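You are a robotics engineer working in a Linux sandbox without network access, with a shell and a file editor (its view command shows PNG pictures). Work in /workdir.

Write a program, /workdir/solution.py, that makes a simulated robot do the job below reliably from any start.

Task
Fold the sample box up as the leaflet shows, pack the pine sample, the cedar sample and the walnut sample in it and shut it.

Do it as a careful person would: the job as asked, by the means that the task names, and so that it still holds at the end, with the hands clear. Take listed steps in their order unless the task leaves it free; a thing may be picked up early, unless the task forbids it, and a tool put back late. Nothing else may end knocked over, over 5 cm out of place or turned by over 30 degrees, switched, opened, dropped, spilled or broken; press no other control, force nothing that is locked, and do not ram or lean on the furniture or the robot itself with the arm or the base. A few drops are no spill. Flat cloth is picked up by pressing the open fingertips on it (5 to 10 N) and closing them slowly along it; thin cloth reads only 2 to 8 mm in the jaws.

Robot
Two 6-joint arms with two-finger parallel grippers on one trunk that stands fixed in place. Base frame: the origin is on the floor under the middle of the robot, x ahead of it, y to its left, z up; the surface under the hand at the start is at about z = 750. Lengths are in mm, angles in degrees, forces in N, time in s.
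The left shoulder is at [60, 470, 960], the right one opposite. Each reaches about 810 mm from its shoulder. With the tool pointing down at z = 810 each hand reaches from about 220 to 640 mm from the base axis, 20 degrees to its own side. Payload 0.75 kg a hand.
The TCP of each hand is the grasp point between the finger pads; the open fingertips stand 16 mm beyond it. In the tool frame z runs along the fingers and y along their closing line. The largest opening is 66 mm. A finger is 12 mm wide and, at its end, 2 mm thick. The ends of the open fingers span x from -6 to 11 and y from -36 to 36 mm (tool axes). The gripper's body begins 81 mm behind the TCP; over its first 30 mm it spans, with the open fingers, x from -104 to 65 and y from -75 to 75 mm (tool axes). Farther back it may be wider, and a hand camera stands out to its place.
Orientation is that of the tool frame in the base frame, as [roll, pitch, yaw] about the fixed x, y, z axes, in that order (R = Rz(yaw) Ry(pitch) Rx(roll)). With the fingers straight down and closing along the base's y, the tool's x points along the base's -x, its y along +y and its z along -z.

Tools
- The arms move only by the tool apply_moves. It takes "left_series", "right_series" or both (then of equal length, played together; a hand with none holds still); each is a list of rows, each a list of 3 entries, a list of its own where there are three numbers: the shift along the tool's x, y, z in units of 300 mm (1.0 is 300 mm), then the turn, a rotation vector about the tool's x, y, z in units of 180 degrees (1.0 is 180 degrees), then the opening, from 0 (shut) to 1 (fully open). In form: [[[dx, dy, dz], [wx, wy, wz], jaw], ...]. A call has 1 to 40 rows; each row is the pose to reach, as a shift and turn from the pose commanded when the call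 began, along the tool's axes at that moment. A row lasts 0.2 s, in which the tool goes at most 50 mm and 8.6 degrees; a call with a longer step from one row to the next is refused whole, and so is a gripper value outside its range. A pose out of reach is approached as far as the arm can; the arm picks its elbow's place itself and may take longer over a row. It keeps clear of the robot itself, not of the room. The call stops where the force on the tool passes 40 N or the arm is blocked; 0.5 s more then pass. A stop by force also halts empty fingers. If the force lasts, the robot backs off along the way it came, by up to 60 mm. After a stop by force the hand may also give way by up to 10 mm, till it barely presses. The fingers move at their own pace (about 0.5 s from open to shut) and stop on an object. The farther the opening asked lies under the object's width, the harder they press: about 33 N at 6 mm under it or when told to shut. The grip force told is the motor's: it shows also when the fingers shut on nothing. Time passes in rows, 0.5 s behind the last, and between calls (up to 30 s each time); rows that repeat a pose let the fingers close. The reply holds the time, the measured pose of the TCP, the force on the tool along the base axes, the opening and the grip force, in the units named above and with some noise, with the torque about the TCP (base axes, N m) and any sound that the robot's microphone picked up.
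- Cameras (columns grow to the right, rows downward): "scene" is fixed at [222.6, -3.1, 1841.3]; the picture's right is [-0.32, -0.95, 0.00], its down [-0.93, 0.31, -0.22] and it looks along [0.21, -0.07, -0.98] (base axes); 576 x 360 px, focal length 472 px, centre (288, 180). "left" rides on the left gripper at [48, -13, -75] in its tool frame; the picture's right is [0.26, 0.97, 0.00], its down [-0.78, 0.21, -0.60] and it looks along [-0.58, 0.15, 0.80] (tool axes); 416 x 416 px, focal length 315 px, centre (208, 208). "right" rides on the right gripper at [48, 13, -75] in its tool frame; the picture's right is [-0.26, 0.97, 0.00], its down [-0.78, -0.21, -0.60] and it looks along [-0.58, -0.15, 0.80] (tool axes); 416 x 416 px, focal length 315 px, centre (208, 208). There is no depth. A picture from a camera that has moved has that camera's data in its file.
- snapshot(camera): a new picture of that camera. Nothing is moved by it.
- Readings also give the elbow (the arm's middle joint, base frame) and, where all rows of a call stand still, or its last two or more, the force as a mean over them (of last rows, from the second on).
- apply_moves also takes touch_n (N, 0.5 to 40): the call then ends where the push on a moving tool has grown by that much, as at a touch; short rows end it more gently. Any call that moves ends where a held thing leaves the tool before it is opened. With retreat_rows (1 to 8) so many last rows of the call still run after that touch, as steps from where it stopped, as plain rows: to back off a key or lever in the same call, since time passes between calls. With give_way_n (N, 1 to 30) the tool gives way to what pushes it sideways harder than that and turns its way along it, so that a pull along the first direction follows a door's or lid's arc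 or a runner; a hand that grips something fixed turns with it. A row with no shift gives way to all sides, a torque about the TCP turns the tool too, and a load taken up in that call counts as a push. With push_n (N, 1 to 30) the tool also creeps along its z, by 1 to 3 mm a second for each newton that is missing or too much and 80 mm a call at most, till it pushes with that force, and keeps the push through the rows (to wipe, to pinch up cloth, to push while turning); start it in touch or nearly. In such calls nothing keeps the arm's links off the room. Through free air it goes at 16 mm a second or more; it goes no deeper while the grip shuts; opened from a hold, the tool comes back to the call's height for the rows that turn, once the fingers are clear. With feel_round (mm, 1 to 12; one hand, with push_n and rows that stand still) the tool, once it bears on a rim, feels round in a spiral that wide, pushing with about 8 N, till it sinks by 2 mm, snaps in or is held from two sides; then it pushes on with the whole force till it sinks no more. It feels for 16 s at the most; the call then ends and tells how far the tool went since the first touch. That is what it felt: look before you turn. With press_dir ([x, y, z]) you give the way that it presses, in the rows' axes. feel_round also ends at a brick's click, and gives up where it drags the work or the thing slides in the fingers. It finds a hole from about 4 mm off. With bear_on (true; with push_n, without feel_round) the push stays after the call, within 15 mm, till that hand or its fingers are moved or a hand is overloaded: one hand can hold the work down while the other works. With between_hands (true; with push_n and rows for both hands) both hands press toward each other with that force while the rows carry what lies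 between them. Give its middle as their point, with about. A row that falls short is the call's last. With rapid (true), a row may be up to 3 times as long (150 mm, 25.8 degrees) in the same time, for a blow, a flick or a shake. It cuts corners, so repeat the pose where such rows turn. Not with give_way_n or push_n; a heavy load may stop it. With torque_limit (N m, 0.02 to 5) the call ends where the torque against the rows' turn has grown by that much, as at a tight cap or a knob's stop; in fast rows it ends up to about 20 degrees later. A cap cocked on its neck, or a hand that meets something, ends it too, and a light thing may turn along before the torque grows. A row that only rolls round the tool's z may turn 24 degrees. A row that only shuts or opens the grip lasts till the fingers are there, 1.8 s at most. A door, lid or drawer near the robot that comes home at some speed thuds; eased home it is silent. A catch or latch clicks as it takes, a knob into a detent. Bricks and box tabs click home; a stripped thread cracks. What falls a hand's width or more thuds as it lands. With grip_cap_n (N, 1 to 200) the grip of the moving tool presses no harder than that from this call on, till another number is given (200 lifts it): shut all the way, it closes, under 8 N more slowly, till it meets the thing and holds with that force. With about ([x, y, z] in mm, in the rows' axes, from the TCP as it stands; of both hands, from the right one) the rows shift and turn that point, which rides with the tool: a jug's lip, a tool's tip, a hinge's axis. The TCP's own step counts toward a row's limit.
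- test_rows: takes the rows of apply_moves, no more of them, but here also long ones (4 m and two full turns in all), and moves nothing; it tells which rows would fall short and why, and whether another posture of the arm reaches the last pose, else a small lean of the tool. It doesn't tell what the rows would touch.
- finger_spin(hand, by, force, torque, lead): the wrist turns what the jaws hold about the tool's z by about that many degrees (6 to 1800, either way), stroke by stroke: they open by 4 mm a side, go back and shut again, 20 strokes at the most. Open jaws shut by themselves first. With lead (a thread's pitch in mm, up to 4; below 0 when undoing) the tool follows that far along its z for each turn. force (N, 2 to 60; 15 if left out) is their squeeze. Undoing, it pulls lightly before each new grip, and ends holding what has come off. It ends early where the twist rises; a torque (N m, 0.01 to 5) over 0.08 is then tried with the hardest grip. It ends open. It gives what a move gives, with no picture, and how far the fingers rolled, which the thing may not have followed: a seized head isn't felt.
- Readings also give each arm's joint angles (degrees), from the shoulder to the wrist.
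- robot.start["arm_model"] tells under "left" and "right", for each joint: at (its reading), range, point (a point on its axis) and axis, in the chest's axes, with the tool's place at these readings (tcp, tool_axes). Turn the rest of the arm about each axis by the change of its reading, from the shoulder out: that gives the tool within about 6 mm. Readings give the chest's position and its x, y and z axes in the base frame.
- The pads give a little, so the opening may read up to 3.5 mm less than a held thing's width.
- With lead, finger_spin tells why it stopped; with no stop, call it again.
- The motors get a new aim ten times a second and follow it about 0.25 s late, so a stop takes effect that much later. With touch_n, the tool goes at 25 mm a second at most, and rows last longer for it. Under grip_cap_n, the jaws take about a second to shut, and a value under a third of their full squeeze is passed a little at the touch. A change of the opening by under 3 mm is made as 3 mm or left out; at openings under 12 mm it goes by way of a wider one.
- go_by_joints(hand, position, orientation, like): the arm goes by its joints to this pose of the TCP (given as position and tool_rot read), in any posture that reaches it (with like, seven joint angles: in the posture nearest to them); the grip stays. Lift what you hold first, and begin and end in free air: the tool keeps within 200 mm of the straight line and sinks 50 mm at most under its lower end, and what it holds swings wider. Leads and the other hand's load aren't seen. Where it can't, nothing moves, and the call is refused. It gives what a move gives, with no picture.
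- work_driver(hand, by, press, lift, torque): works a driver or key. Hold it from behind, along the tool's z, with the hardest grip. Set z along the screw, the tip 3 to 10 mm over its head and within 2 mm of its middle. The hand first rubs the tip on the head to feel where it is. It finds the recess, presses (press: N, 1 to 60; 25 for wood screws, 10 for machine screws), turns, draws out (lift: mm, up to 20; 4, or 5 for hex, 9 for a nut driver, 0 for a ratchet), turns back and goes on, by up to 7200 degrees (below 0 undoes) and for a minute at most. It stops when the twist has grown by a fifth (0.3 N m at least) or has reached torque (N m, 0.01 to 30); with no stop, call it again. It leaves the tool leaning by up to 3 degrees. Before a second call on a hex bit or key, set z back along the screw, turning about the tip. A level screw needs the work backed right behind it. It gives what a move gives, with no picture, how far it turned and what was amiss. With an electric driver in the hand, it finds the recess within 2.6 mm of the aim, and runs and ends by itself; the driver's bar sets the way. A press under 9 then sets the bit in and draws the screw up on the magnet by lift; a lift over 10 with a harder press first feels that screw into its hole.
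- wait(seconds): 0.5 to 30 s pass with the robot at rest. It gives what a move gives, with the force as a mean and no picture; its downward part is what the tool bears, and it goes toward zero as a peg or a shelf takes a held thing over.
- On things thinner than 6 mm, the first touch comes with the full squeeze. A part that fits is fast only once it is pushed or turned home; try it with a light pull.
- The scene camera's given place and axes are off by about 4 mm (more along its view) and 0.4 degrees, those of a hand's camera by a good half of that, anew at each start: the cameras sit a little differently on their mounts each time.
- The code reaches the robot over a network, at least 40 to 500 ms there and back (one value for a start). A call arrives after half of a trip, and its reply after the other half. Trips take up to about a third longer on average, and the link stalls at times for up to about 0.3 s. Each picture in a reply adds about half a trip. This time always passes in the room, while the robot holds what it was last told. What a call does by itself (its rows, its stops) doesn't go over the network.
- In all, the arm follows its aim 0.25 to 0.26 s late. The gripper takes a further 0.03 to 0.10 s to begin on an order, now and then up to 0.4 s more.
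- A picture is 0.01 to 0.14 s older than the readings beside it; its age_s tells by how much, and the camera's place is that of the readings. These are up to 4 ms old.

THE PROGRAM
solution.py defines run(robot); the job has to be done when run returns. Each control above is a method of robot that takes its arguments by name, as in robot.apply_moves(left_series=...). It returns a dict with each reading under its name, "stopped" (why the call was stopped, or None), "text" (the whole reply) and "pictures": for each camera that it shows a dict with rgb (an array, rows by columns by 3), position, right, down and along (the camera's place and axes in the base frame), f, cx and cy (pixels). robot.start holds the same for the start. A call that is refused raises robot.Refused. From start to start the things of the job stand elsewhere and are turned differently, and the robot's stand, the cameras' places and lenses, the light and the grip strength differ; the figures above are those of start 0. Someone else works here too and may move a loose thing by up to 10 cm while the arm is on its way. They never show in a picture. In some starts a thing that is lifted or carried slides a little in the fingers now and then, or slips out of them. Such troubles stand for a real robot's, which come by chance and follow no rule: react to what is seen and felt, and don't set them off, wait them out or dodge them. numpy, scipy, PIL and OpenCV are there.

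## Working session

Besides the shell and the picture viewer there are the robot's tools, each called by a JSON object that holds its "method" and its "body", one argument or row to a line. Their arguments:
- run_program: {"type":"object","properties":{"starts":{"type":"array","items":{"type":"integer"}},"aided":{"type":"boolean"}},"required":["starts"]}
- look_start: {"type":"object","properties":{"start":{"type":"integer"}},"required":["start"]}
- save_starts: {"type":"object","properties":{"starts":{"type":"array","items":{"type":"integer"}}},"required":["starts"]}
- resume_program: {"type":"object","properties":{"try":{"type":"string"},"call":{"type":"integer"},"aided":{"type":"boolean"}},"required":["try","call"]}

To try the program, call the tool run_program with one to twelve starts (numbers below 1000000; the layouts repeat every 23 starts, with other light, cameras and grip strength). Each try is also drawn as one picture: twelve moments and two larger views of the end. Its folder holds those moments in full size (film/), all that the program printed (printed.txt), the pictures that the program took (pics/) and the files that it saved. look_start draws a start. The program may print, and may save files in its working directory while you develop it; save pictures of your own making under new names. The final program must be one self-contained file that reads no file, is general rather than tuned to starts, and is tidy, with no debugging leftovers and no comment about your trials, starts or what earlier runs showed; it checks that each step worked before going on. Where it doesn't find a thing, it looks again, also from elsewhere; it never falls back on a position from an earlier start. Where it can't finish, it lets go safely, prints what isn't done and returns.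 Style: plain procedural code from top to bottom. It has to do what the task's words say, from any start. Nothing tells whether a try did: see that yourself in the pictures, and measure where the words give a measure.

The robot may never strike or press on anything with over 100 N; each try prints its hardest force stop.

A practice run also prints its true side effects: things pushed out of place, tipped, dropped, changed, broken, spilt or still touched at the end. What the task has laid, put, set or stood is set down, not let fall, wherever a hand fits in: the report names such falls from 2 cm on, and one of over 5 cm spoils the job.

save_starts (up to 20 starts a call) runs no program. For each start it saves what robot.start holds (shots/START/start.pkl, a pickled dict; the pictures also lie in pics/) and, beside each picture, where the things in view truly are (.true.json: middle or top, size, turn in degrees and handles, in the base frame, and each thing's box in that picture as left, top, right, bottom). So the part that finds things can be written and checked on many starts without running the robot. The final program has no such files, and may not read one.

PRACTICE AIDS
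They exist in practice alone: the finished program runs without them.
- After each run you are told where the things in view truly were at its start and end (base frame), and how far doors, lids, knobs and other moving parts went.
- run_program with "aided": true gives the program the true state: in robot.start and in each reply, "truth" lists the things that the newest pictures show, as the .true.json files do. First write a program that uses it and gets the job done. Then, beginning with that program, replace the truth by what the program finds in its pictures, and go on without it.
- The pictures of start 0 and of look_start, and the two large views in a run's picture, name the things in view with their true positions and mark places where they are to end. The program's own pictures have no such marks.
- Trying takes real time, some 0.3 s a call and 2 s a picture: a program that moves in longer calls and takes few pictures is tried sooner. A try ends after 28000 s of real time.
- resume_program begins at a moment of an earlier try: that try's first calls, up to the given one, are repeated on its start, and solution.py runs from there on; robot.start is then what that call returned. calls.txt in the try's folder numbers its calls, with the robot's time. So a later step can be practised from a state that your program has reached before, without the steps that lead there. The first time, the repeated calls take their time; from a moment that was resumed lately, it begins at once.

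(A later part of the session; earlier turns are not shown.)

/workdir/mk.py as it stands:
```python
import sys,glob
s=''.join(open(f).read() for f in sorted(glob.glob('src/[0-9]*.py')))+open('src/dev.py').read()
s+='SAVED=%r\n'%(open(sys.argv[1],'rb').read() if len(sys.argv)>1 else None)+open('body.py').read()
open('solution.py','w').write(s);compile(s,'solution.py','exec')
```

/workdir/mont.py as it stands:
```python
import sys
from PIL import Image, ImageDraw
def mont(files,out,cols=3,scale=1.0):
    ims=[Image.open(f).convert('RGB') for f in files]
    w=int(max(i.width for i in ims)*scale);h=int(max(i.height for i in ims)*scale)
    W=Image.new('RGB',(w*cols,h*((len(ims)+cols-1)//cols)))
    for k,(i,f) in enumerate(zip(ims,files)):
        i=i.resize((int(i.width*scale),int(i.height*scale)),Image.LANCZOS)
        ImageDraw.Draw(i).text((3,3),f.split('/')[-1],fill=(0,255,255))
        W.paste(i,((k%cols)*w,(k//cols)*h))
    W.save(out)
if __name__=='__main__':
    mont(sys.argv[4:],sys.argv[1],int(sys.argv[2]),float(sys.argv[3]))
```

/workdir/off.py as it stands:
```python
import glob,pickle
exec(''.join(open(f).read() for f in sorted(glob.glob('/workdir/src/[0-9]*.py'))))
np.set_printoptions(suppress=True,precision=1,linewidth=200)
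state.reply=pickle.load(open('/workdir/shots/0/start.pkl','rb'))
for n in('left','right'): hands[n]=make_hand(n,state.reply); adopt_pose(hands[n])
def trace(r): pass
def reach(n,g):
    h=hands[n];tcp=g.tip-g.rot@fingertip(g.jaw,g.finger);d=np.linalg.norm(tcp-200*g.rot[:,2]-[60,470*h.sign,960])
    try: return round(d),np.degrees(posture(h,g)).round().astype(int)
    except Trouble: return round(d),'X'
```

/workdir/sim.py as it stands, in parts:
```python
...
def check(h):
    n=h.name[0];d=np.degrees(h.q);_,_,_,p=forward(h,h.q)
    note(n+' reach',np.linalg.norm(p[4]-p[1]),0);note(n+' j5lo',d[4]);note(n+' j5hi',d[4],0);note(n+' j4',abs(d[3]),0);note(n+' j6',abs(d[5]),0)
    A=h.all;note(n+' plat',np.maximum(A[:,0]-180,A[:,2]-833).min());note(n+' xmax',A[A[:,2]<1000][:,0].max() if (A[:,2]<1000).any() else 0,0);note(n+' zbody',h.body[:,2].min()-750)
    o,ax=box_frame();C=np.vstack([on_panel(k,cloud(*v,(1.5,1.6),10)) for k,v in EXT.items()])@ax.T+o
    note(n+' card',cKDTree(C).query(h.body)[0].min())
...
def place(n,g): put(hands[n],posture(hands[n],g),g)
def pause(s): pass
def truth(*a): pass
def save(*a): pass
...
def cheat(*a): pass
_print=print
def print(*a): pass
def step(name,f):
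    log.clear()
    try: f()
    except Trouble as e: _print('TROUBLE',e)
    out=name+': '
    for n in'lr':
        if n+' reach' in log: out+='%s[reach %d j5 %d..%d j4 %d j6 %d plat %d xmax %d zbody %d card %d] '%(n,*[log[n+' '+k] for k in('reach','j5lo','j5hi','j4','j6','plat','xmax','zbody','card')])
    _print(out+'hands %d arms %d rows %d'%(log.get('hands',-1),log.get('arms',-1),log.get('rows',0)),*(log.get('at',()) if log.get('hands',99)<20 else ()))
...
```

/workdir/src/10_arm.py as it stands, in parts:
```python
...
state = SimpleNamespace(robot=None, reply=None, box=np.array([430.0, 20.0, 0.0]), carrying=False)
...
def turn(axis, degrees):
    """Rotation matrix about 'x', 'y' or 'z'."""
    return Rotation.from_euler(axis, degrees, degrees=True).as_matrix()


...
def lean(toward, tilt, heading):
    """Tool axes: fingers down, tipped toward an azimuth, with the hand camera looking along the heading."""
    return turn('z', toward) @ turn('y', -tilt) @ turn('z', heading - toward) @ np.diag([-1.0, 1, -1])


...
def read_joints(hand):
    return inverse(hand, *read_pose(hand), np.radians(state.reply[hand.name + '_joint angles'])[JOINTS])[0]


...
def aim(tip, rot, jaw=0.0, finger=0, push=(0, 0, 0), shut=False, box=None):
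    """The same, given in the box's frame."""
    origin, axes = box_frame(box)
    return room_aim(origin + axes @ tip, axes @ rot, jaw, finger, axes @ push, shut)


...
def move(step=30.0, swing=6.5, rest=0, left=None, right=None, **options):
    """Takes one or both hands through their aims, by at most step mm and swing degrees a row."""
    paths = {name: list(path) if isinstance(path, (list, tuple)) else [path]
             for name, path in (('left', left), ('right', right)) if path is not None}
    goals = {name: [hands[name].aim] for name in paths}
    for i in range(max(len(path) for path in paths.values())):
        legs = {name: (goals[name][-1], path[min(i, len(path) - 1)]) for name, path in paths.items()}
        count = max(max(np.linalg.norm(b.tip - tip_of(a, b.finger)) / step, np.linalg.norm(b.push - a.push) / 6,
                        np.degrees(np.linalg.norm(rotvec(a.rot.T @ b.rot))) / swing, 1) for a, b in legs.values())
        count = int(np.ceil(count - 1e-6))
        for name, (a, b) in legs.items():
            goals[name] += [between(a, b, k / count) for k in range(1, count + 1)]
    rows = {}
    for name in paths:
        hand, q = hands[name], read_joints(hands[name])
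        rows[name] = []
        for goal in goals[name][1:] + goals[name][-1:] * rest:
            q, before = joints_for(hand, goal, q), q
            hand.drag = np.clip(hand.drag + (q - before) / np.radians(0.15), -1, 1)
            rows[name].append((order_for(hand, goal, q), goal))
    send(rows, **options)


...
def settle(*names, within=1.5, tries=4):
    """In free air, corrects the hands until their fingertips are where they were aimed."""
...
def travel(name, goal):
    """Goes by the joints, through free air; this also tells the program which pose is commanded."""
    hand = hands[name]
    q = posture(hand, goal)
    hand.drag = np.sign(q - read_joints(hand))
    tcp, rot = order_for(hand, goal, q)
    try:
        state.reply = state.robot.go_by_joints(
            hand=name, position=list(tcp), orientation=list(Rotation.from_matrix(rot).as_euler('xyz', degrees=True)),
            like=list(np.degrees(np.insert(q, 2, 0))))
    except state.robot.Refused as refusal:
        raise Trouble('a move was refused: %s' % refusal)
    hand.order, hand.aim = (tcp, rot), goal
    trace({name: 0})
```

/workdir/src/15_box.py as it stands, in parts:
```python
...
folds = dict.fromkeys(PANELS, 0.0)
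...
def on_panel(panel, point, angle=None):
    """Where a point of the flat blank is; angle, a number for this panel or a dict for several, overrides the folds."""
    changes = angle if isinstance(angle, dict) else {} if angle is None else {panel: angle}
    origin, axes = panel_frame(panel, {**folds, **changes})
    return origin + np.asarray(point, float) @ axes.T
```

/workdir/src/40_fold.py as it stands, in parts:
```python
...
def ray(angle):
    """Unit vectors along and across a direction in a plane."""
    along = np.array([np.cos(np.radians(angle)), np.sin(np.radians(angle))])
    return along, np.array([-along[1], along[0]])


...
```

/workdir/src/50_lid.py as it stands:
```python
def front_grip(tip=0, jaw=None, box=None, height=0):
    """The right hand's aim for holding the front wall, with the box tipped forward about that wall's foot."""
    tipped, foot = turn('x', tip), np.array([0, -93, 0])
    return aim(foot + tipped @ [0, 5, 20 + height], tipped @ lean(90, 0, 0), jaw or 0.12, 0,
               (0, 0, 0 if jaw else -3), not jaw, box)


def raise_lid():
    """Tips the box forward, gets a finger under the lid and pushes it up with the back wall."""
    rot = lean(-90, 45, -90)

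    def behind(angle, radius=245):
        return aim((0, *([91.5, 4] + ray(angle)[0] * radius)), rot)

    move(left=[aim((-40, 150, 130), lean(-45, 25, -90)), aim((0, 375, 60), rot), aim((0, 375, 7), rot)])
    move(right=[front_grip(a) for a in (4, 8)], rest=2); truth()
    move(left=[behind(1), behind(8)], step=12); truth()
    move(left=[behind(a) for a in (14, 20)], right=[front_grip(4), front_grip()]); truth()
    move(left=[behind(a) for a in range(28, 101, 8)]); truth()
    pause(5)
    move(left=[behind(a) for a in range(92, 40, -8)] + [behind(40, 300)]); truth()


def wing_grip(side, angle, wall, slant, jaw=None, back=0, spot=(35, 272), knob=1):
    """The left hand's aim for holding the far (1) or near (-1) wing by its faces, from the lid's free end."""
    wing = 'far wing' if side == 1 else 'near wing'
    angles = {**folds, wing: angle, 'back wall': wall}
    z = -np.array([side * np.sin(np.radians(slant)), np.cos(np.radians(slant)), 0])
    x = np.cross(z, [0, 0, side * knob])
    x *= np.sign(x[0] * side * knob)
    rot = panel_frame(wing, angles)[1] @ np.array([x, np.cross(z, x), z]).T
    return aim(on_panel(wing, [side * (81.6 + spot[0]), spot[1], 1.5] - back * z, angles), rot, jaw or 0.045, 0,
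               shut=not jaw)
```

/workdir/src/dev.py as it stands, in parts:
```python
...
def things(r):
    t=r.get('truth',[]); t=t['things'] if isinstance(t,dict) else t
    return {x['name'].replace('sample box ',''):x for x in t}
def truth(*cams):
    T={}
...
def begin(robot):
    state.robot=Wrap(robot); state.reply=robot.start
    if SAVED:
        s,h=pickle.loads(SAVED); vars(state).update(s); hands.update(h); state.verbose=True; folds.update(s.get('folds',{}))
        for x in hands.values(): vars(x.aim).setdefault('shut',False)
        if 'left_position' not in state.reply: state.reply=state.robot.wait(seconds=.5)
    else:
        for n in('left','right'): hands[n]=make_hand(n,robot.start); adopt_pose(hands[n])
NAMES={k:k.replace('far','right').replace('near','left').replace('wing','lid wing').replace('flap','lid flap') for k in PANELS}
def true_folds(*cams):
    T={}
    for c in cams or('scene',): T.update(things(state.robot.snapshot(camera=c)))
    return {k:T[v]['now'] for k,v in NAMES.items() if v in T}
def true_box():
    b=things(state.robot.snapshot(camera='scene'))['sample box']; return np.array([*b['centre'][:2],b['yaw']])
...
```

```bash
cd /workdir && cat >> src/50_lid.py <<'E'


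def fold_wing(side):
    """Takes a wing by its faces and twists it in so far that it springs back to square."""
    wing, wall = 'far wing' if side == 1 else 'near wing', folds['back wall']
    knob = -side

    def grip(angle, jaw=None, back=0):
        return wing_grip(side, angle, np.interp(angle, [0, 150], [wall, 52]), 25, jaw, back, knob=knob)

    move(left=grip(0, 0.6, 70))
    move(left=grip(0, 0.6), step=15); settle('left'); truth()
    move(left=grip(0), rest=2); truth()
    for a0, a1 in ((0, 60), (60, 120), (120, 145), (145, 165)):
        move(left=[grip(a) for a in np.linspace(a0, a1, 6)[1:]]); truth()
    pause(6); truth()
    move(left=[grip(135), grip(110)])
    move(left=grip(100, 0.5), rest=2); truth()
    move(left=grip(95, 0.5, 70), step=15); pause(3); truth()
E
cat > body.py <<'E'
def run(robot):
    begin(robot); cheat(); state.box[1]+=1; print(folds)
    fold_wing(1)
    save('wing1')
E
cat > tmp/t4.py <<'E'
exec(open('sim.py').read())
for k in folds: folds[k]=90 if 'side' in k or 'ear' in k or k in('front wall','wall top','inner wall') else 0
folds['back wall']=38
place('right',front_grip()); place('left',aim((0,322,197),lean(-90,45,-90)))
step('far',lambda:fold_wing(1))
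step('near',lambda:fold_wing(-1))
E
python3 tmp/t4.py; python3 mk.py runs/048_start0/state_lid.pkl
```

```text
far: l[reach 603 j5 27..119 j4 50 j6 181 plat 134 xmax 720 zbody 103 card 15] hands 175 arms 175 rows 71
near: l[reach 474 j5 27..81 j4 101 j6 156 plat 41 xmax 509 zbody 103 card 15] hands 193 arms 206 rows 73
```

```bash
cd /workdir && python3 mont.py tmp/m.png 2 1.4 shots/6/pics/000_scene.png shots/15/pics/000_scene.png shots/22/pics/000_scene.png shots/12/pics/000_scene.png; cat rect.py
```

```text
import numpy as np, json, cv2
def loadpic(f):
    c=json.load(open(f.replace('.png','.json'))); c={k:np.array(v) for k,v in c.items()}
    c['rgb']=cv2.imread(f)[:,:,::-1].copy(); return c
def proj(c,P):
    d=P-c['position']; z=d@c['along']
    return np.stack([c['cx']+c['f']*(d@c['right'])/z,c['cy']+c['f']*(d@c['down'])/z],-1)
def rect(c,ctr,yaw,xr,yr,s,z=753):
    ys=np.arange(yr[1],yr[0],-1/s); xs=np.arange(xr[1],xr[0],-1/s)
    Y,X=np.meshgrid(ys,xs); a=np.radians(yaw)
    P=np.stack([ctr[0]+X*np.cos(a)-Y*np.sin(a),ctr[1]+X*np.sin(a)+Y*np.cos(a),X*0+z],-1)
    uv=proj(c,P).astype(np.float32)-0.5
    return cv2.remap(c['rgb'],uv[...,0],uv[...,1],cv2.INTER_CUBIC)
```

View /workdir/tmp/m.png

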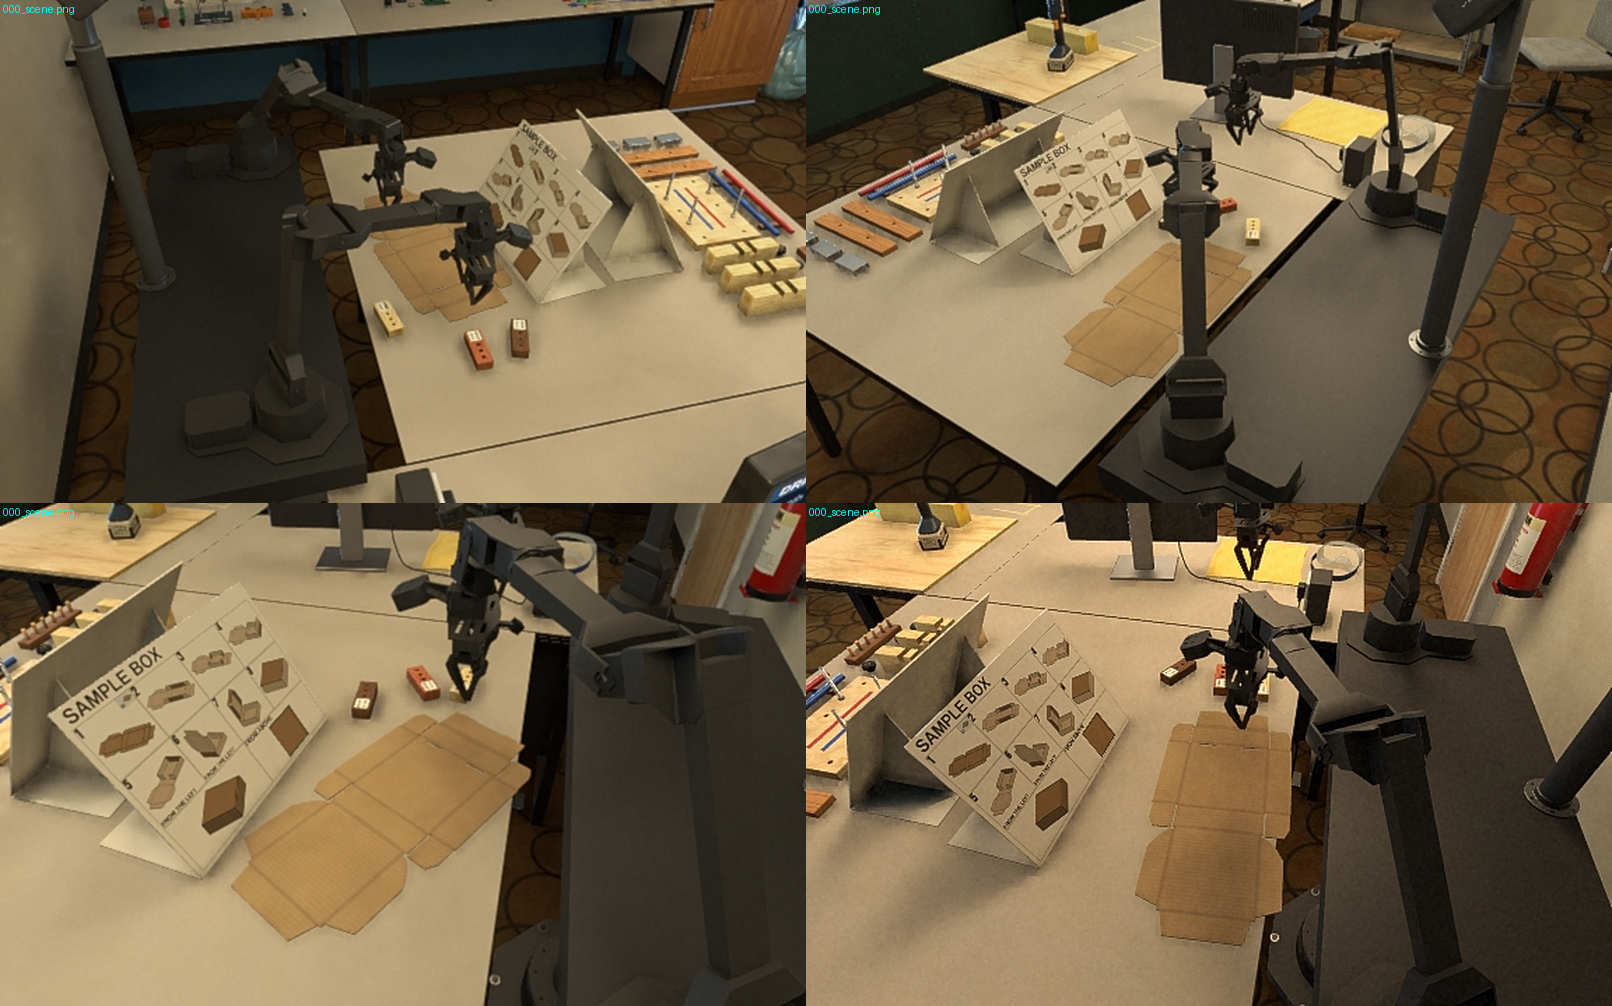

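```bash
cd /workdir && python3 - <<'E'
s=open('sim.py').read()
s=s.replace("A[A[:,2]<1000][:,0].max() if (A[:,2]<1000).any() else 0,0)","(A[:,0]-.7*(A[:,2]-750)).max(),0)")
open('sim.py','w').write(s)
s=open('src/50_lid.py').read()
s=s.replace("[side * (81.6 + spot[0]), spot[1], 1.5] - back * z","[side * (81.6 + spot[0]), spot[1] + back, 1.5]")
s=s.replace("np.interp(angle, [0, 150], [wall, 52])","np.interp(angle, [0, 150], [wall, 60 if side == 1 else 48])")
s=s.replace("move(left=grip(0, 0.6, 70))","move(left=grip(0, 0.6, 50))").replace("grip(95, 0.5, 70)","grip(95, 0.5, 50)")
open('src/50_lid.py','w').write(s)
E
python3 tmp/t4.py; python3 mk.py runs/048_start0/state_lid.pkl
```

```text
far: l[reach 572 j5 27..109 j4 46 j6 152 plat 141 xmax 591 zbody 103 card 26] hands 144 arms 145 rows 69
near: l[reach 479 j5 28..80 j4 101 j6 150 plat 41 xmax 364 zbody 103 card 5] hands 204 arms 210 rows 72
```

{"method": "resume_program", "body": {
  "try": "048_start0",
  "call": 247,
  "aided": true
}}

```text
start 0: the program crashed; ended at 360 s after 3 calls; force stops 0; side effects: sample box front is still touched; sample box inner is still touched; picture: runs/049_start0/film.png
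truly, at the start (base frame, mm): sample box middle [456.0, 33.0, 751.0], turned -10.0 degrees; pine sample middle [325.0, -287.0, 763.0], turned -91.0 degrees; sample box inside top [456.0, 35.0, 753.0], turned -10.0 degrees; cedar sample middle [509.0, -255.0, 763.0], turned -90.0 degrees; walnut sample middle [571.0, -342.0, 763.0], turned -80.0 degrees; sample box left side middle [346.0, 53.0, 751.0], turned to 0.0 degrees (shut 90.0, open 0.0); sample box left back ear middle [367.0, 168.0, 751.0], turned to 0.0 degrees (shut 90.0, open 0.0); sample box left front ear middle [325.0, -62.0, 751.0], turned to -0.0 degrees (shut 90.0, open 0.0); sample box inner wall middle [425.0, -139.0, 751.0], turned to 0.0 degrees (shut 90.0, open 0.0); sample box wall top middle [430.0, -111.0, 751.0], turned to -0.0 degrees (shut 90.0, open 0.0); sample box back wall middle [477.0, 149.0, 751.0], turned to -0.0 degrees (shut 90.0, open 0.0); sample box front wall middle [435.0, -82.0, 751.0], turned to -0.0 degrees (shut 90.0, open 0.0); sample box right front ear middle [545.0, -103.0, 751.0], turned to -0.0 degrees (shut 90.0, open 0.0); sample box right side middle [566.0, 13.0, 751.0], turned to 0.0 degrees (shut 90.0, open 0.0); sample box left lid wing middle [398.0, 280.0, 751.0], turned to 0.0 degrees (shut 90.0, open 0.0); sample box right back ear middle [587.0, 128.0, 751.0], turned to 0.0 degrees (shut 90.0, open 0.0)
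truly, at the end (base frame, mm): sample box middle [412.0, 94.0, 752.0], turned 0.0 degrees; pine sample middle [325.0, -287.0, 763.0], turned -91.0 degrees; sample box inside top [412.0, 95.0, 754.0], turned 0.0 degrees; cedar sample middle [509.0, -255.0, 763.0], turned -90.0 degrees; walnut sample middle [571.0, -342.0, 763.0], turned -80.0 degrees; sample box wall top middle [412.0, 5.0, 803.0], turned to 89.1 degrees (shut 90.0, open 0.0); sample box inner wall middle [412.0, 8.0, 778.0], turned to 91.4 degrees (shut 90.0, open 0.0); sample box front wall middle [412.0, 2.0, 777.0], turned to 89.5 degrees (shut 90.0, open 0.0); sample box left front ear middle [354.0, 5.0, 777.0], turned to 89.6 degrees (shut 90.0, open 0.0); sample box right side middle [499.0, 93.0, 778.0], turned to 89.2 degrees (shut 90.0, open 0.0); sample box left side middle [325.0, 93.0, 778.0], turned to 89.2 degrees (shut 90.0, open 0.0); sample box right lid wing middle [514.0, 297.0, 838.0], turned to 0.1 degrees (shut 90.0, open 0.0); sample box lid flap middle [412.0, 380.0, 901.0], turned to 1.4 degrees (shut 90.0, open 0.0); sample box lid middle [412.0, 295.0, 836.0], turned to -0.4 degrees (shut 90.0, open 0.0); sample box right back ear middle [470.0, 183.0, 779.0], turned to 87.6 degrees (shut 90.0, open 0.0); sample box left back ear middle [354.0, 181.0, 778.0], turned to 90.4 degrees (shut 90.0, open 0.0)
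truly, parts that move: sample box left side turns from 90 (shut) to 0 (open) degrees: 0 at the start, 0 to 89.3 on the way, 89.2 at the end; sample box left back ear turns from 90 (shut) to 0 (open) degrees: 0 at the start, 0 to 90.6 on the way, 90.4 at the end; sample box left front ear turns from 90 (shut) to 0 (open) degrees: -0 at the start, -0 to 90 on the way, 89.6 at the end; sample box inner wall turns from 90 (shut) to 0 (open) degrees: 0 at the start, 0 to 91.4 on the way, 91.4 at the end; sample box wall top turns from 90 (shut) to 0 (open) degrees: -0 at the start, -0 to 89.8 on the way, 89.1 at the end; sample box back wall turns from 90 (shut) to 0 (open) degrees: -0 at the start, -0.5 to 90.5 on the way, 90.5 at the end; sample box front wall turns from 90 (shut) to 0 (open) degrees: -0 at the start, -0 to 90.5 on the way, 89.5 at the end; sample box right front ear turns from 90 (shut) to 0 (open) degrees: -0 at the start, -0 to -0 on the way, -0 at the end
{'far side': 89.2, 'near side': 89.2, 'far front ear': 89.5, 'near front ear': 89.6, 'far back ear': 87.6, 'near back ear': 90.4, 'front wall': 89.5, 'wall top': 89.2, 'inner wall': 91.3, 'back wall': 0.0, 'lid': -0.4, 'flap': 1.4, 'far wing': 0.2, 'near wing': 0.2}
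#250 l 360 tip [ 95.9 318.   61.1] e [-20.7  -4.   60.9] r18.8 F [-20  -2  24] w35.0/0 left hand out of reach, approached as far as the arm can: row 13 (row 13: joint 2 at its end (1 is at the shoulder); short by 19.0 mm and 6.0 degrees)
Traceback (most recent call last):
  File "solution.py", line 848, in run
    fold_wing(1)
    ~~~~~~~~~^^^
  File "solution.py", line 780, in fold_wing
    move(left=grip(0, 0.6, 50))
    ~~~~^^^^^^^^^^^^^^^^^^^^^^^
  File "solution.py", line 200, in move
    send(rows, **options)
    ~~~~^^^^^^^^^^^^^^^^^
  File "solution.py", line 232, in send
    raise Trouble('the %s hand fell short of a pose' % name)
<run_path>.Trouble: the left hand fell short of a pose
```

```bash
cd /workdir && python3 - <<'E'
s=open('src/dev.py').read()
s=s.replace("""    return {k:T[v]['now'] for k,v in NAMES.items() if v in T}
""","""    return {k:T[v]['now'] for k,v in NAMES.items() if v in T}
""")
s=s.replace("""    return {x['name'].replace('sample box ',''):x for x in t}
""","""    T={x['name'].replace('sample box ',''):x for x in t}
    if 'back wall' not in T and 'lid' in T and 'sample box' in T:
        b=T['sample box'];c=(np.array(T['lid']['centre'])-b['centre'])@turn('z',b['yaw'])-[0,91.5,0]
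        v=np.array([51.1,0])+86.7*ray(T['lid']['now'])[0]
        T['back wall']={'now':round(np.degrees(np.arctan2(c[2],c[1])-np.arctan2(v[1],v[0])),1)}
    return T
""")
open('src/dev.py','w').write(s)
E
python3 mk.py runs/048_start0/state_lid.pkl
```

```text
(no output)
```

{"method": "resume_program", "body": {
  "try": "048_start0",
  "call": 247,
  "aided": true
}}

```text
start 0: the program ran to its end; ended at 389 s after 25 calls; force stops 0; side effects: sample box front is still touched; sample box inner is still touched; picture: runs/050_start0/film.png
truly, at the start (base frame, mm): sample box middle [456.0, 33.0, 751.0], turned -10.0 degrees; pine sample middle [325.0, -287.0, 763.0], turned -91.0 degrees; sample box inside top [456.0, 35.0, 753.0], turned -10.0 degrees; cedar sample middle [509.0, -255.0, 763.0], turned -90.0 degrees; walnut sample middle [571.0, -342.0, 763.0], turned -80.0 degrees; sample box left side middle [346.0, 53.0, 751.0], turned to 0.0 degrees (shut 90.0, open 0.0); sample box left back ear middle [367.0, 168.0, 751.0], turned to 0.0 degrees (shut 90.0, open 0.0); sample box left front ear middle [325.0, -62.0, 751.0], turned to -0.0 degrees (shut 90.0, open 0.0); sample box inner wall middle [425.0, -139.0, 751.0], turned to 0.0 degrees (shut 90.0, open 0.0); sample box wall top middle [430.0, -111.0, 751.0], turned to -0.0 degrees (shut 90.0, open 0.0); sample box back wall middle [477.0, 149.0, 751.0], turned to -0.0 degrees (shut 90.0, open 0.0); sample box front wall middle [435.0, -82.0, 751.0], turned to -0.0 degrees (shut 90.0, open 0.0); sample box right front ear middle [545.0, -103.0, 751.0], turned to -0.0 degrees (shut 90.0, open 0.0); sample box right side middle [566.0, 13.0, 751.0], turned to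 0.0 degrees (shut 90.0, open 0.0); sample box left lid wing middle [398.0, 280.0, 751.0], turned to 0.0 degrees (shut 90.0, open 0.0); sample box right back ear middle [587.0, 128.0, 751.0], turned to 0.0 degrees (shut 90.0, open 0.0)
truly, at the end (base frame, mm): sample box middle [413.0, 94.0, 752.0], turned 0.0 degrees; pine sample middle [325.0, -287.0, 763.0], turned -91.0 degrees; sample box inside top [413.0, 95.0, 754.0], turned 0.0 degrees; cedar sample middle [509.0, -255.0, 763.0], turned -90.0 degrees; walnut sample middle [571.0, -342.0, 763.0], turned -80.0 degrees; sample box wall top middle [413.0, 5.0, 803.0], turned to 88.8 degrees (shut 90.0, open 0.0); sample box inner wall middle [413.0, 8.0, 778.0], turned to 91.7 degrees (shut 90.0, open 0.0); sample box front wall middle [413.0, 2.0, 778.0], turned to 89.5 degrees (shut 90.0, open 0.0); sample box right front ear middle [471.0, 6.0, 778.0], turned to 89.6 degrees (shut 90.0, open 0.0); sample box left front ear middle [356.0, 5.0, 778.0], turned to 89.6 degrees (shut 90.0, open 0.0); sample box right side middle [499.0, 94.0, 778.0], turned to 89.2 degrees (shut 90.0, open 0.0); sample box right lid wing middle [493.0, 291.0, 849.0], turned to 87.9 degrees (shut 90.0, open 0.0); sample box left side middle [326.0, 93.0, 777.0], turned to 89.2 degrees (shut 90.0, open 0.0); sample box lid flap middle [410.0, 389.0, 887.0], turned to -8.1 degrees (shut 90.0, open 0.0); sample box lid middle [411.0, 299.0, 830.0], turned to -0.8 degrees (shut 90.0, open 0.0); sample box right back ear middle [470.0, 184.0, 778.0], turned to 87.5 degrees (shut 90.0, open 0.0)
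truly, parts that move: sample box left side turns from 90 (shut) to 0 (open) degrees: 0 at the start, 0 to 89.2 on the way, 89.2 at the end; sample box left back ear turns from 90 (shut) to 0 (open) degrees: 0 at the start, 0 to 90.4 on the way, 90.4 at the end; sample box left front ear turns from 90 (shut) to 0 (open) degrees: -0 at the start, -0 to 89.8 on the way, 89.6 at the end; sample box inner wall turns from 90 (shut) to 0 (open) degrees: 0 at the start, 0 to 91.7 on the way, 91.7 at the end; sample box wall top turns from 90 (shut) to 0 (open) degrees: -0 at the start, -0 to 89.2 on the way, 88.8 at the end; sample box back wall turns from 90 (shut) to 0 (open) degrees: -0 at the start, -0 to -0 on the way, -0 at the end; sample box front wall turns from 90 (shut) to 0 (open) degrees: -0 at the start, -0 to 90.2 on the way, 89.5 at the end; sample box right front ear turns from 90 (shut) to 0 (open) degrees: -0 at the start, -0 to 89.8 on the way, 89.6 at the end
{'far side': 89.2, 'near side': 89.2, 'far front ear': 89.6, 'near front ear': 89.6, 'far back ear': 87.6, 'near back ear': 90.4, 'front wall': 89.5, 'wall top': 89.2, 'inner wall': 91.3, 'back wall': np.float64(38.1), 'lid': -0.4, 'flap': 1.4, 'far wing': 0.2, 'near wing': 0.2}
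#250 l 360 tip [117.7 272.3 146.5] e [ 1.1 -1.3  3.7] r1.5 F [-15   0   1] w39.8/0
#251 l 362 tip [117.8 230.5 116.9] e [ 1.2 -3.6  4.8] r1.2 F [2 1 3] w39.8/0
#252 l 362 tip [116.  231.  110.7] e [-0.6 -3.1 -1.4] r0.7 F [-8  0  2] w39.8/0
#253 l 363 tip [116.5 233.8 112.2] e [-0.1 -0.3  0.1] r0.1 F [-12  -1   1] w39.8/0
  T 415 93 751 -1.0 0 bw=35
#255 l 364 tip [116.8 234.2 112.8] e [0.2 0.1 0.6] r0.1 F [-9  0  2] w1.8/33
  T 415 93 751 -1.0 0 bw=37
#257 l 367 tip [101.5 197.7 153.5] e [2.4 4.1 0.1] r0.7 F [14 -3 -1] w1.9/33
  T 415 94 752 -1.0 0 bw=47 rlw=57
#259 l 370 tip [ 68.1 174.4 171.3] e [4.  5.1 4.1] r0.8 F [10 -4  0] w1.9/32
  T 412 95 753 0.0 1 bw=56 rlw=119
#261 l 372 tip [ 57.7 172.7 170.8] e [4.8 5.4 4.3] r1.8 F [10 -3  0] w1.9/33
  T 411 95 752 0.0 0 bw=60 l=-2 lf=-28 rlw=143
#263 l 373 tip [ 56.9 189.2 164. ] e [ 9.1 14.5  2. ] r3.3 F [12 -2 -2] w5.0/33
  T 412 94 754 0.0 1 bw=63 l=-12 rlw=148
  T 412 95 754 0.0 2 
#267 l 382 tip [ 71.9 174.2 170.5] e [2.2 2.8 3.7] r0.7 F [-8  4 -1] w1.8/33
#268 l 384 tip [ 78.2 176.2 169.4] e [2.7 1.9 3.8] r0.9 F [-10   4  -1] w33.3/0
  T 413 94 752 1.0 0 bw=35 l=-1 lf=-8 rlw=88
#270 l 385 tip [ 81.4 210.7 207.1] e [2.8 3.6 3.2] r1.0 F [ 1 -1 -5] w33.3/0
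  T 413 94 752 0.0 0 
SAVED wing1 call 272
```

```bash
cd /workdir
python3 - <<'E'
s=open('src/50_lid.py').read()
s=s.replace("[wall, 60 if side == 1 else 48]), 25, jaw","[wall, 60 if side == 1 else 48]), 32, jaw")
s=s.replace("    move(left=grip(0, 0.6, 50))\n","    move(left=[grip(45, 0.6, 110), grip(0, 0.6, 50)])\n")
s=s.replace("(145, 165)","(145, 158)")
s+='''

def flap_grip(angle, wall, jaw=None, back=0):
    """The left hand's aim for holding the flap by its faces."""
    angles = {**folds, 'flap': angle, 'back wall': wall, 'lid': 0}
    return aim(on_panel('flap', (0, 330 + back, 1.5), angles), lean(-90, 90 - wall - angle, 0), jaw or 0.045, 0,
               shut=not jaw)


def fold_flap():
    """Takes the flap by its faces and folds it to square; it is to stay springy, since that holds the lid shut."""
    wall = folds['back wall']
    move(left=[flap_grip(10, wall, 0.7, 80), flap_grip(0, wall, 0.7, 45)])
    move(left=flap_grip(0, wall, 0.7), step=15); truth()
    move(left=flap_grip(0, wall), rest=2); truth()
    move(left=[flap_grip(a, np.interp(a, [0, 108], [wall, 12])) for a in np.linspace(0, 108, 10)]); truth()
    pause(6)
    move(left=[flap_grip(a, np.interp(a, [60, 108], [wall, 12])) for a in (92, 76, 60)])
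    move(left=flap_grip(60, wall, 0.7), rest=2); truth()
    move(left=flap_grip(60, wall, 0.7, 70)); truth()
'''
open('src/50_lid.py','w').write(s)
E
cat > body.py <<'E'
def run(robot):
    begin(robot); cheat(); state.box[1]+=1; print(folds)
    fold_wing(-1)
    save('wing2')
    cheat(); fold_flap()
    save('flap')
E
cat > tmp/t4.py <<'E'
exec(open('sim.py').read())
for k in folds: folds[k]=90 if 'side' in k or 'ear' in k or k in('front wall','wall top','inner wall') else 0
folds['back wall']=38
place('right',front_grip()); place('left',aim((0,322,197),lean(-90,45,-90)))
step('far',lambda:fold_wing(1)); folds['far wing']=88
step('near',lambda:fold_wing(-1)); folds['near wing']=88
step('flap',fold_flap)
E
python3 tmp/t4.py; python3 mk.py runs/050_start0/state_wing1.pkl
```

```text
far: l[reach 594 j5 24..121 j4 47 j6 121 plat 139 xmax 609 zbody 98 card 38] hands 129 arms 129 rows 69
near: l[reach 491 j5 17..86 j4 118 j6 148 plat 34 xmax 363 zbody 98 card 9] hands 186 arms 191 rows 83
flap: l[reach 452 j5 54..81 j4 54 j6 97 plat 135 xmax 428 zbody 106 card 2] hands 188 arms 196 rows 55
```

{"method": "resume_program", "body": {
  "try": "050_start0",
  "call": 272,
  "aided": true
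}}

```text
start 0: the program ran to its end; ended at 448 s after 41 calls; force stops 0; side effects: sample box front is still touched; sample box inner is still touched; picture: runs/051_start0/film.png
truly, at the start (base frame, mm): sample box middle [456.0, 33.0, 751.0], turned -10.0 degrees; pine sample middle [325.0, -287.0, 763.0], turned -91.0 degrees; sample box inside top [456.0, 35.0, 753.0], turned -10.0 degrees; cedar sample middle [509.0, -255.0, 763.0], turned -90.0 degrees; walnut sample middle [571.0, -342.0, 763.0], turned -80.0 degrees; sample box left side middle [346.0, 53.0, 751.0], turned to 0.0 degrees (shut 90.0, open 0.0); sample box left back ear middle [367.0, 168.0, 751.0], turned to 0.0 degrees (shut 90.0, open 0.0); sample box left front ear middle [325.0, -62.0, 751.0], turned to -0.0 degrees (shut 90.0, open 0.0); sample box inner wall middle [425.0, -139.0, 751.0], turned to 0.0 degrees (shut 90.0, open 0.0); sample box wall top middle [430.0, -111.0, 751.0], turned to -0.0 degrees (shut 90.0, open 0.0); sample box back wall middle [477.0, 149.0, 751.0], turned to -0.0 degrees (shut 90.0, open 0.0); sample box front wall middle [435.0, -82.0, 751.0], turned to -0.0 degrees (shut 90.0, open 0.0); sample box right front ear middle [545.0, -103.0, 751.0], turned to -0.0 degrees (shut 90.0, open 0.0); sample box right side middle [566.0, 13.0, 751.0], turned to 0.0 degrees (shut 90.0, open 0.0); sample box left lid wing middle [398.0, 280.0, 751.0], turned to 0.0 degrees (shut 90.0, open 0.0); sample box right back ear middle [587.0, 128.0, 751.0], turned to 0.0 degrees (shut 90.0, open 0.0)
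truly, at the end (base frame, mm): sample box middle [416.0, 95.0, 752.0], turned -1.0 degrees; pine sample middle [325.0, -287.0, 763.0], turned -91.0 degrees; sample box inside top [416.0, 97.0, 754.0], turned -1.0 degrees; cedar sample middle [509.0, -255.0, 763.0], turned -90.0 degrees; walnut sample middle [571.0, -342.0, 763.0], turned -80.0 degrees; sample box wall top middle [414.0, 6.0, 803.0], turned to 88.1 degrees (shut 90.0, open 0.0); sample box inner wall middle [414.0, 9.0, 778.0], turned to 92.4 degrees (shut 90.0, open 0.0); sample box front wall middle [414.0, 3.0, 777.0], turned to 89.5 degrees (shut 90.0, open 0.0); sample box right front ear middle [471.0, 5.0, 777.0], turned to 89.6 degrees (shut 90.0, open 0.0); sample box left front ear middle [356.0, 7.0, 777.0], turned to 89.6 degrees (shut 90.0, open 0.0); sample box right side middle [502.0, 93.0, 778.0], turned to 89.1 degrees (shut 90.0, open 0.0); sample box left side middle [329.0, 96.0, 778.0], turned to 89.1 degrees (shut 90.0, open 0.0); sample box lid flap middle [422.0, 402.0, 847.0], turned to 59.6 degrees (shut 90.0, open 0.0); sample box right back ear middle [476.0, 183.0, 779.0], turned to 87.5 degrees (shut 90.0, open 0.0); sample box left back ear middle [359.0, 184.0, 779.0], turned to 90.4 degrees (shut 90.0, open 0.0); sample box right lid wing middle [503.0, 311.0, 818.0], turned to 87.8 degrees (shut 90.0, open 0.0)
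truly, parts that move: sample box left side turns from 90 (shut) to 0 (open) degrees: 0 at the start, 0 to 89.2 on the way, 89.1 at the end; sample box left back ear turns from 90 (shut) to 0 (open) degrees: 0 at the start, 0 to 90.4 on the way, 90.4 at the end; sample box left front ear turns from 90 (shut) to 0 (open) degrees: -0 at the start, -0 to 89.8 on the way, 89.6 at the end; sample box inner wall turns from 90 (shut) to 0 (open) degrees: 0 at the start, 0 to 92.4 on the way, 92.4 at the end; sample box wall top turns from 90 (shut) to 0 (open) degrees: -0 at the start, -0 to 89.2 on the way, 88.1 at the end; sample box back wall turns from 90 (shut) to 0 (open) degrees: -0 at the start, -0 to -0 on the way, -0 at the end; sample box front wall turns from 90 (shut) to 0 (open) degrees: -0 at the start, -0 to 90.2 on the way, 89.5 at the end; sample box right front ear turns from 90 (shut) to 0 (open) degrees: -0 at the start, -0 to 89.8 on the way, 89.6 at the end
{'far side': 89.2, 'near side': 89.2, 'far front ear': 89.6, 'near front ear': 89.6, 'far back ear': 87.5, 'near back ear': 90.4, 'front wall': 89.5, 'wall top': 88.8, 'inner wall': 91.7, 'back wall': np.float64(35.0), 'lid': -0.8, 'flap': -8.1, 'far wing': 87.9, 'near wing': 0.2}
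#275 l 396 tip [-119.8  277.3  129.5] e [-3.2 -4.5 -2.2] r1.6 F [ 2 -1  3] w39.4/0
#276 l 397 tip [-119.3  235.8  101.3] e [-2.7 -4.6 -2.2] r1.3 F [3 2 5] w39.4/0
#277 l 398 tip [-118.7  236.8  104.8] e [-2.1 -3.6  1.2] r0.9 F [ 0 -1 -7] w39.4/0
#278 l 399 tip [-113.5  240.9  106.1] e [3.1 0.5 2.6] r1.2 F [-3 -2  1] w39.4/0
#279 l 400 tip [-116.4  241.1  102.7] e [ 0.2  0.8 -0.9] r0.4 F [1 2 3] w39.4/0
  T 412 94 752 0.0 0 
#281 l 401 tip [-117.4  241.   102.1] e [-0.8  0.6 -1.4] r0.5 F [3 2 0] w1.8/33
  T 412 94 752 0.0 0 
#283 l 404 tip [-92.7 215.  143.2] e [6.4 3.7 3.1] r2.4 F [-7  6 -2] w1.9/33
  T 416 93 753 -1.0 1 bw=44 l=-6 llw=58
#285 l 406 tip [-56.9 203.7 152.3] e [7.2 5.4 1.9] r2.3 F [-10   2  -2] w2.2/33
  T 417 93 754 -1.0 1 bw=46 l=-4 llw=120
#287 l 408 tip [-46.6 203.9 148.9] e [6.4 4.  1.7] r2.4 F [-10   1   0] w2.1/32
  T 417 93 754 -1.0 1 l=-1 lf=-14 llw=144
#289 l 410 tip [-42.9 209.1 143.8] e [6.3 5.1 0.5] r2.8 F [-11   1   0] w2.6/33
  T 417 93 753 -1.0 1 lf=-40 llw=153
  T 417 93 753 -1.0 1 
#293 l 419 tip [-60.8 201.9 155.2] e [8.8 3.2 4.7] r2.5 F [ 7 -5 -2] w1.9/33
#294 l 420 tip [-63.5 206.  156.4] e [12.1  6.1  6.3] r3.4 F [ 8 -3 -1] w33.4/0
  T 416 95 753 -1.0 1 bw=39 lf=-21 llw=91 wt=88
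#296 l 422 tip [-68.8 245.6 189. ] e [9.8 8.  5.7] r3.4 F [ 8 -3 -1] w33.4/0
  T 415 94 752 -1.0 0 
SAVED wing2 call 298
#301 l 430 tip [  3.5 324.4 174.7] e [ 3.5 11.3 -3.7] r2.2 F [1 0 3] w45.4/0
#302 l 431 tip [  3.5 286.2 147.5] e [ 3.5  8.3 -2.8] r1.9 F [2 1 4] w45.4/0
  T 415 94 752 -1.0 0 
#304 l 432 tip [  3.7 285.8 148.2] e [ 3.7  7.9 -2.1] r1.8 F [-6  0  2] w1.8/33
  T 415 94 751 -1.0 0 bw=37 lf=2
#306 l 436 tip [ 10.9 302.2  65.1] e [10.9 -1.9  4.8] r3.1 F [-8  4  2] w1.9/33
  T 417 94 752 -2.0 0 bw=12 lf=106
#309 l 445 tip [  8.5 267.8 161. ] e [8.5 3.  5.6] r2.7 F [ 0 -2 -7] w1.9/33
#310 l 446 tip [ 10.  269.5 161.7] e [10.   4.6  6.3] r3.1 F [-6  3  0] w46.7/0
  T 416 95 752 -1.0 1 bw=20 lf=60
#312 l 447 tip [  8.9 263.  232.1] e [8.9 8.6 7.4] r3.5 F [ 0  0 -5] w46.7/0
  T 416 95 752 -1.0 0 
SAVED flap call 313
```

```bash
cd /workdir
python3 - <<'E'
s=open('src/10_arm.py').read()
s=s.replace("""            hand.drag = np.clip(hand.drag + (q - before) / np.radians(0.15), -1, 1)
""","""            hand.drag = np.clip(hand.drag + (q - before) / np.radians(0.15), -1, 1)
            hand.bias *= np.exp(-np.abs(q - before) / np.radians(12))
""")
s=s.replace("    hand.drag = np.sign(q - read_joints(hand))\n","    hand.drag, hand.bias = np.sign(q - read_joints(hand)), np.zeros(6)\n")
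open('src/10_arm.py','w').write(s)
s=open('src/50_lid.py').read()
s=s.replace("""    move(left=[behind(a) for a in range(28, 101, 8)]); truth()
    pause(5)
    move(left=[behind(a) for a in range(92, 40, -8)] + [behind(40, 300)]); truth()
""","""    move(left=[behind(a) for a in range(28, 85, 8)] + [over(a) for a in range(5, 41, 5)]); truth()
    pause(5)
    move(left=[over(a) for a in (30, 20, 10)] + [behind(a) for a in range(84, 45, -8)] + [behind(45, 300)]); truth()
""").replace("""    move(left=[aim((-40, 150""","""    def over(angle):
        return aim(on_panel('lid', (0, 295, -2), {'back wall': 90, 'lid': angle}), rot)

    move(left=[aim((-40, 150""")
s=s.replace("""def wing_grip(side, angle, wall, slant, jaw=None, back=0, spot=(35, 272), knob=1):""","""def wing_grip(side, angle, rise, slant, jaw=None, back=0, spot=(35, 272), knob=1):""")
s=s.replace("angles = {**folds, wing: angle, 'back wall': wall}","angles = {**folds, wing: angle, 'back wall': folds['back wall'] + rise}")
s=s.replace("    wing, wall = 'far wing' if side == 1 else 'near wing', folds['back wall']\n","    rise = (62 if side == 1 else 50) - folds['back wall'] - folds['lid']\n")
s=s.replace("np.interp(angle, [0, 150], [wall, 60 if side == 1 else 48]), 32","rise * angle / 150, 30")
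s=s.replace("(145, 158)","(145, 155)")
i=s.index('def flap_grip')
s=s[:i]+'''def fold_flap():
    """Takes the flap by its faces and folds it to square; it is to stay springy, since that holds the lid shut."""
    def grip(angle, low, jaw=None, back=0):
        wall, lid = folds['back wall'] * (1 - low) + 8 * low, folds['lid'] * (1 - low) + 6 * low
        return aim(on_panel('flap', (0, 330 + back, 1.5), {'back wall': wall, 'lid': lid, 'flap': angle}),
                   lean(-90, 90 - wall - lid - angle, 0), jaw or 0.045, 0, shut=not jaw)

    move(left=[grip(10, 0, 0.7, 80), grip(0, 0, 0.7, 45)])
    move(left=grip(0, 0, 0.7), step=15); truth()
    move(left=grip(0, 0), rest=2); truth()
    move(left=[grip(108 * share, share) for share in np.linspace(0, 1, 10)]); truth()
    pause(6)
    move(left=[grip(a, (108 - a) / -48 + 1) for a in (92, 76, 60)])
    move(left=grip(60, 0, 0.7), rest=2); truth()
    move(left=grip(60, 0, 0.7, 70)); truth()
'''
open('src/50_lid.py','w').write(s)
E
cat > body.py <<'E'
def run(robot):
    begin(robot); cheat(); state.box[1]+=1; state.verbose=False
    move(right=front_grip(jaw=.3)); settle('right'); move(right=front_grip(),rest=2); truth()
    move(left=aim((-72,-30,72),lean(-5,42,-90)))
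    raise_lid(); save('lid')
    cheat(); fold_wing(1)
    cheat(); fold_wing(-1)
    cheat(); fold_flap()
    save('flap')
E
cat > tmp/t4.py <<'E'
exec(open('sim.py').read())
for k in folds: folds[k]=90 if 'side' in k or 'ear' in k or k in('front wall','wall top','inner wall') else 0
place('right',front_grip()); place('left',aim((-72,-30,72),lean(-5,42,-90)))
step('lid',raise_lid)
folds['back wall']=40;folds['lid']=12
step('far',lambda:fold_wing(1)); folds['far wing']=88
step('near',lambda:fold_wing(-1)); folds['near wing']=88
step('flap',fold_flap)
E
python3 tmp/t4.py; python3 mk.py runs/047_start0/state_locked.pkl
```

```text
lid: l[reach 442 j5 23..79 j4 57 j6 146 plat 41 xmax 448 zbody 20 card 73] r[reach 594 j5 66..81 j4 5 j6 52 plat 175 xmax 439 zbody 97 card 49] hands 24 arms 65 rows 72
far: l[reach 601 j5 29..124 j4 41 j6 118 plat 144 xmax 576 zbody 149 card 15] hands 117 arms 119 rows 70
near: l[reach 505 j5 10..83 j4 99 j6 147 plat 66 xmax 359 zbody 149 card 2] hands 162 arms 168 rows 83
flap: l[reach 502 j5 59..96 j4 41 j6 105 plat 138 xmax 428 zbody 104 card 0] hands 165 arms 167 rows 54
```

```bash
cd /workdir && cat > tmp/t4.py <<'E'
exec(open('sim.py').read())
for box in ((395,60,0),(400,90,0),(395,60,-12),(395,60,12),(410,60,15),(405,75,20)):
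  state.box=np.array(box,float); _print(box)
  for k in folds: folds[k]=90 if 'side' in k or 'ear' in k or k in('front wall','wall top','inner wall') else 0
  place('right',front_grip()); place('left',aim((0,300,215),lean(-90,45,-90)))
  folds['back wall']=40;folds['lid']=12
  step('far',lambda:fold_wing(1)); folds['far wing']=88
  step('near',lambda:fold_wing(-1)); folds['near wing']=88
E
python3 tmp/t4.py | cut -c1-100
```

```text
(395, 60, 0)
far: l[reach 584 j5 29..115 j4 42 j6 107 plat 130 xmax 553 zbody 149 card 15] hands 117 arms 119 row
near: l[reach 497 j5 3..80 j4 124 j6 150 plat 58 xmax 336 zbody 149 card 2] hands 162 arms 168 rows 
(400, 90, 0)
far: l[reach 584 j5 28..117 j4 41 j6 115 plat 130 xmax 558 zbody 149 card 15] hands 117 arms 119 row
near: l[reach 490 j5 9..81 j4 98 j6 147 plat 58 xmax 341 zbody 149 card 2] hands 162 arms 168 rows 8
(395, 60, -12)
TROUBLE a pose is out of the left arm's reach
far: hands -1 arms -1 rows 0
near: l[reach 471 j5 21..90 j4 85 j6 144 plat 70 xmax 371 zbody 149 card 2] hands 183 arms 198 rows 
(395, 60, 12)
far: l[reach 519 j5 33..99 j4 45 j6 98 plat 126 xmax 493 zbody 149 card 15] hands 117 arms 119 rows 
near: l[reach 459 j5 24..73 j4 90 j6 173 plat 42 xmax 294 zbody 149 card 2] hands 162 arms 168 rows 
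(410, 60, 15)
far: l[reach 516 j5 34..98 j4 46 j6 95 plat 128 xmax 492 zbody 149 card 15] hands 117 arms 119 rows 
near: l[reach 462 j5 27..73 j4 88 j6 175 plat 43 xmax 298 zbody 149 card 2] hands 162 arms 168 rows 
(405, 75, 20)
far: l[reach 483 j5 36..94 j4 46 j6 92 plat 126 xmax 459 zbody 149 card 15] hands 117 arms 119 rows 
near: l[reach 438 j5 37..71 j4 79 j6 177 plat 38 xmax 275 zbody 149 card 2] hands 162 arms 168 rows 
```

```bash
cd /workdir && sed -i 's/(62 if side == 1 else 50)/(55 if side == 1 else 40)/' src/50_lid.py && sed -i 's/^for box in .*/for box in ((410,75,8),(410,65,10),(415,60,12)):/' tmp/t4.py && python3 tmp/t4.py | cut -c1-100
cat >> src/50_lid.py <<'E'


def shift_box(new):
    """Draws the box, which the right hand holds by its front wall, to a new place."""
    move(right=front_grip(box=new), step=12, swing=3)
    state.box = np.array(new, float)
E
cat > body.py <<'E'
def run(robot):
    begin(robot); cheat(); state.box[1]+=1; state.verbose=False
    move(right=front_grip(jaw=.3)); settle('right'); move(right=front_grip(),rest=2); truth()
    move(left=aim((-72,-30,72),lean(-5,42,-90)))
    raise_lid(); shift_box((412,62,11)); save('lid')
    cheat(); print(state.box); fold_wing(1)
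    cheat(); fold_wing(-1)
    cheat(); fold_flap()
    save('flap')
E
python3 mk.py runs/047_start0/state_locked.pkl
```

```text
(410, 75, 8)
far: l[reach 545 j5 19..105 j4 43 j6 107 plat 120 xmax 529 zbody 149 card 0] hands 141 arms 144 rows
near: l[reach 458 j5 6..72 j4 118 j6 184 plat 52 xmax 327 zbody 135 card 1] hands 184 arms 190 rows 
(410, 65, 10)
far: l[reach 535 j5 19..102 j4 44 j6 99 plat 120 xmax 519 zbody 149 card 0] hands 141 arms 144 rows 
near: l[reach 454 j5 14..70 j4 103 j6 176 plat 49 xmax 319 zbody 135 card 1] hands 184 arms 190 rows
(415, 60, 12)
far: l[reach 528 j5 20..100 j4 45 j6 97 plat 120 xmax 513 zbody 149 card 0] hands 141 arms 144 rows 
near: l[reach 453 j5 19..68 j4 98 j6 175 plat 48 xmax 317 zbody 135 card 1] hands 184 arms 190 rows 
```

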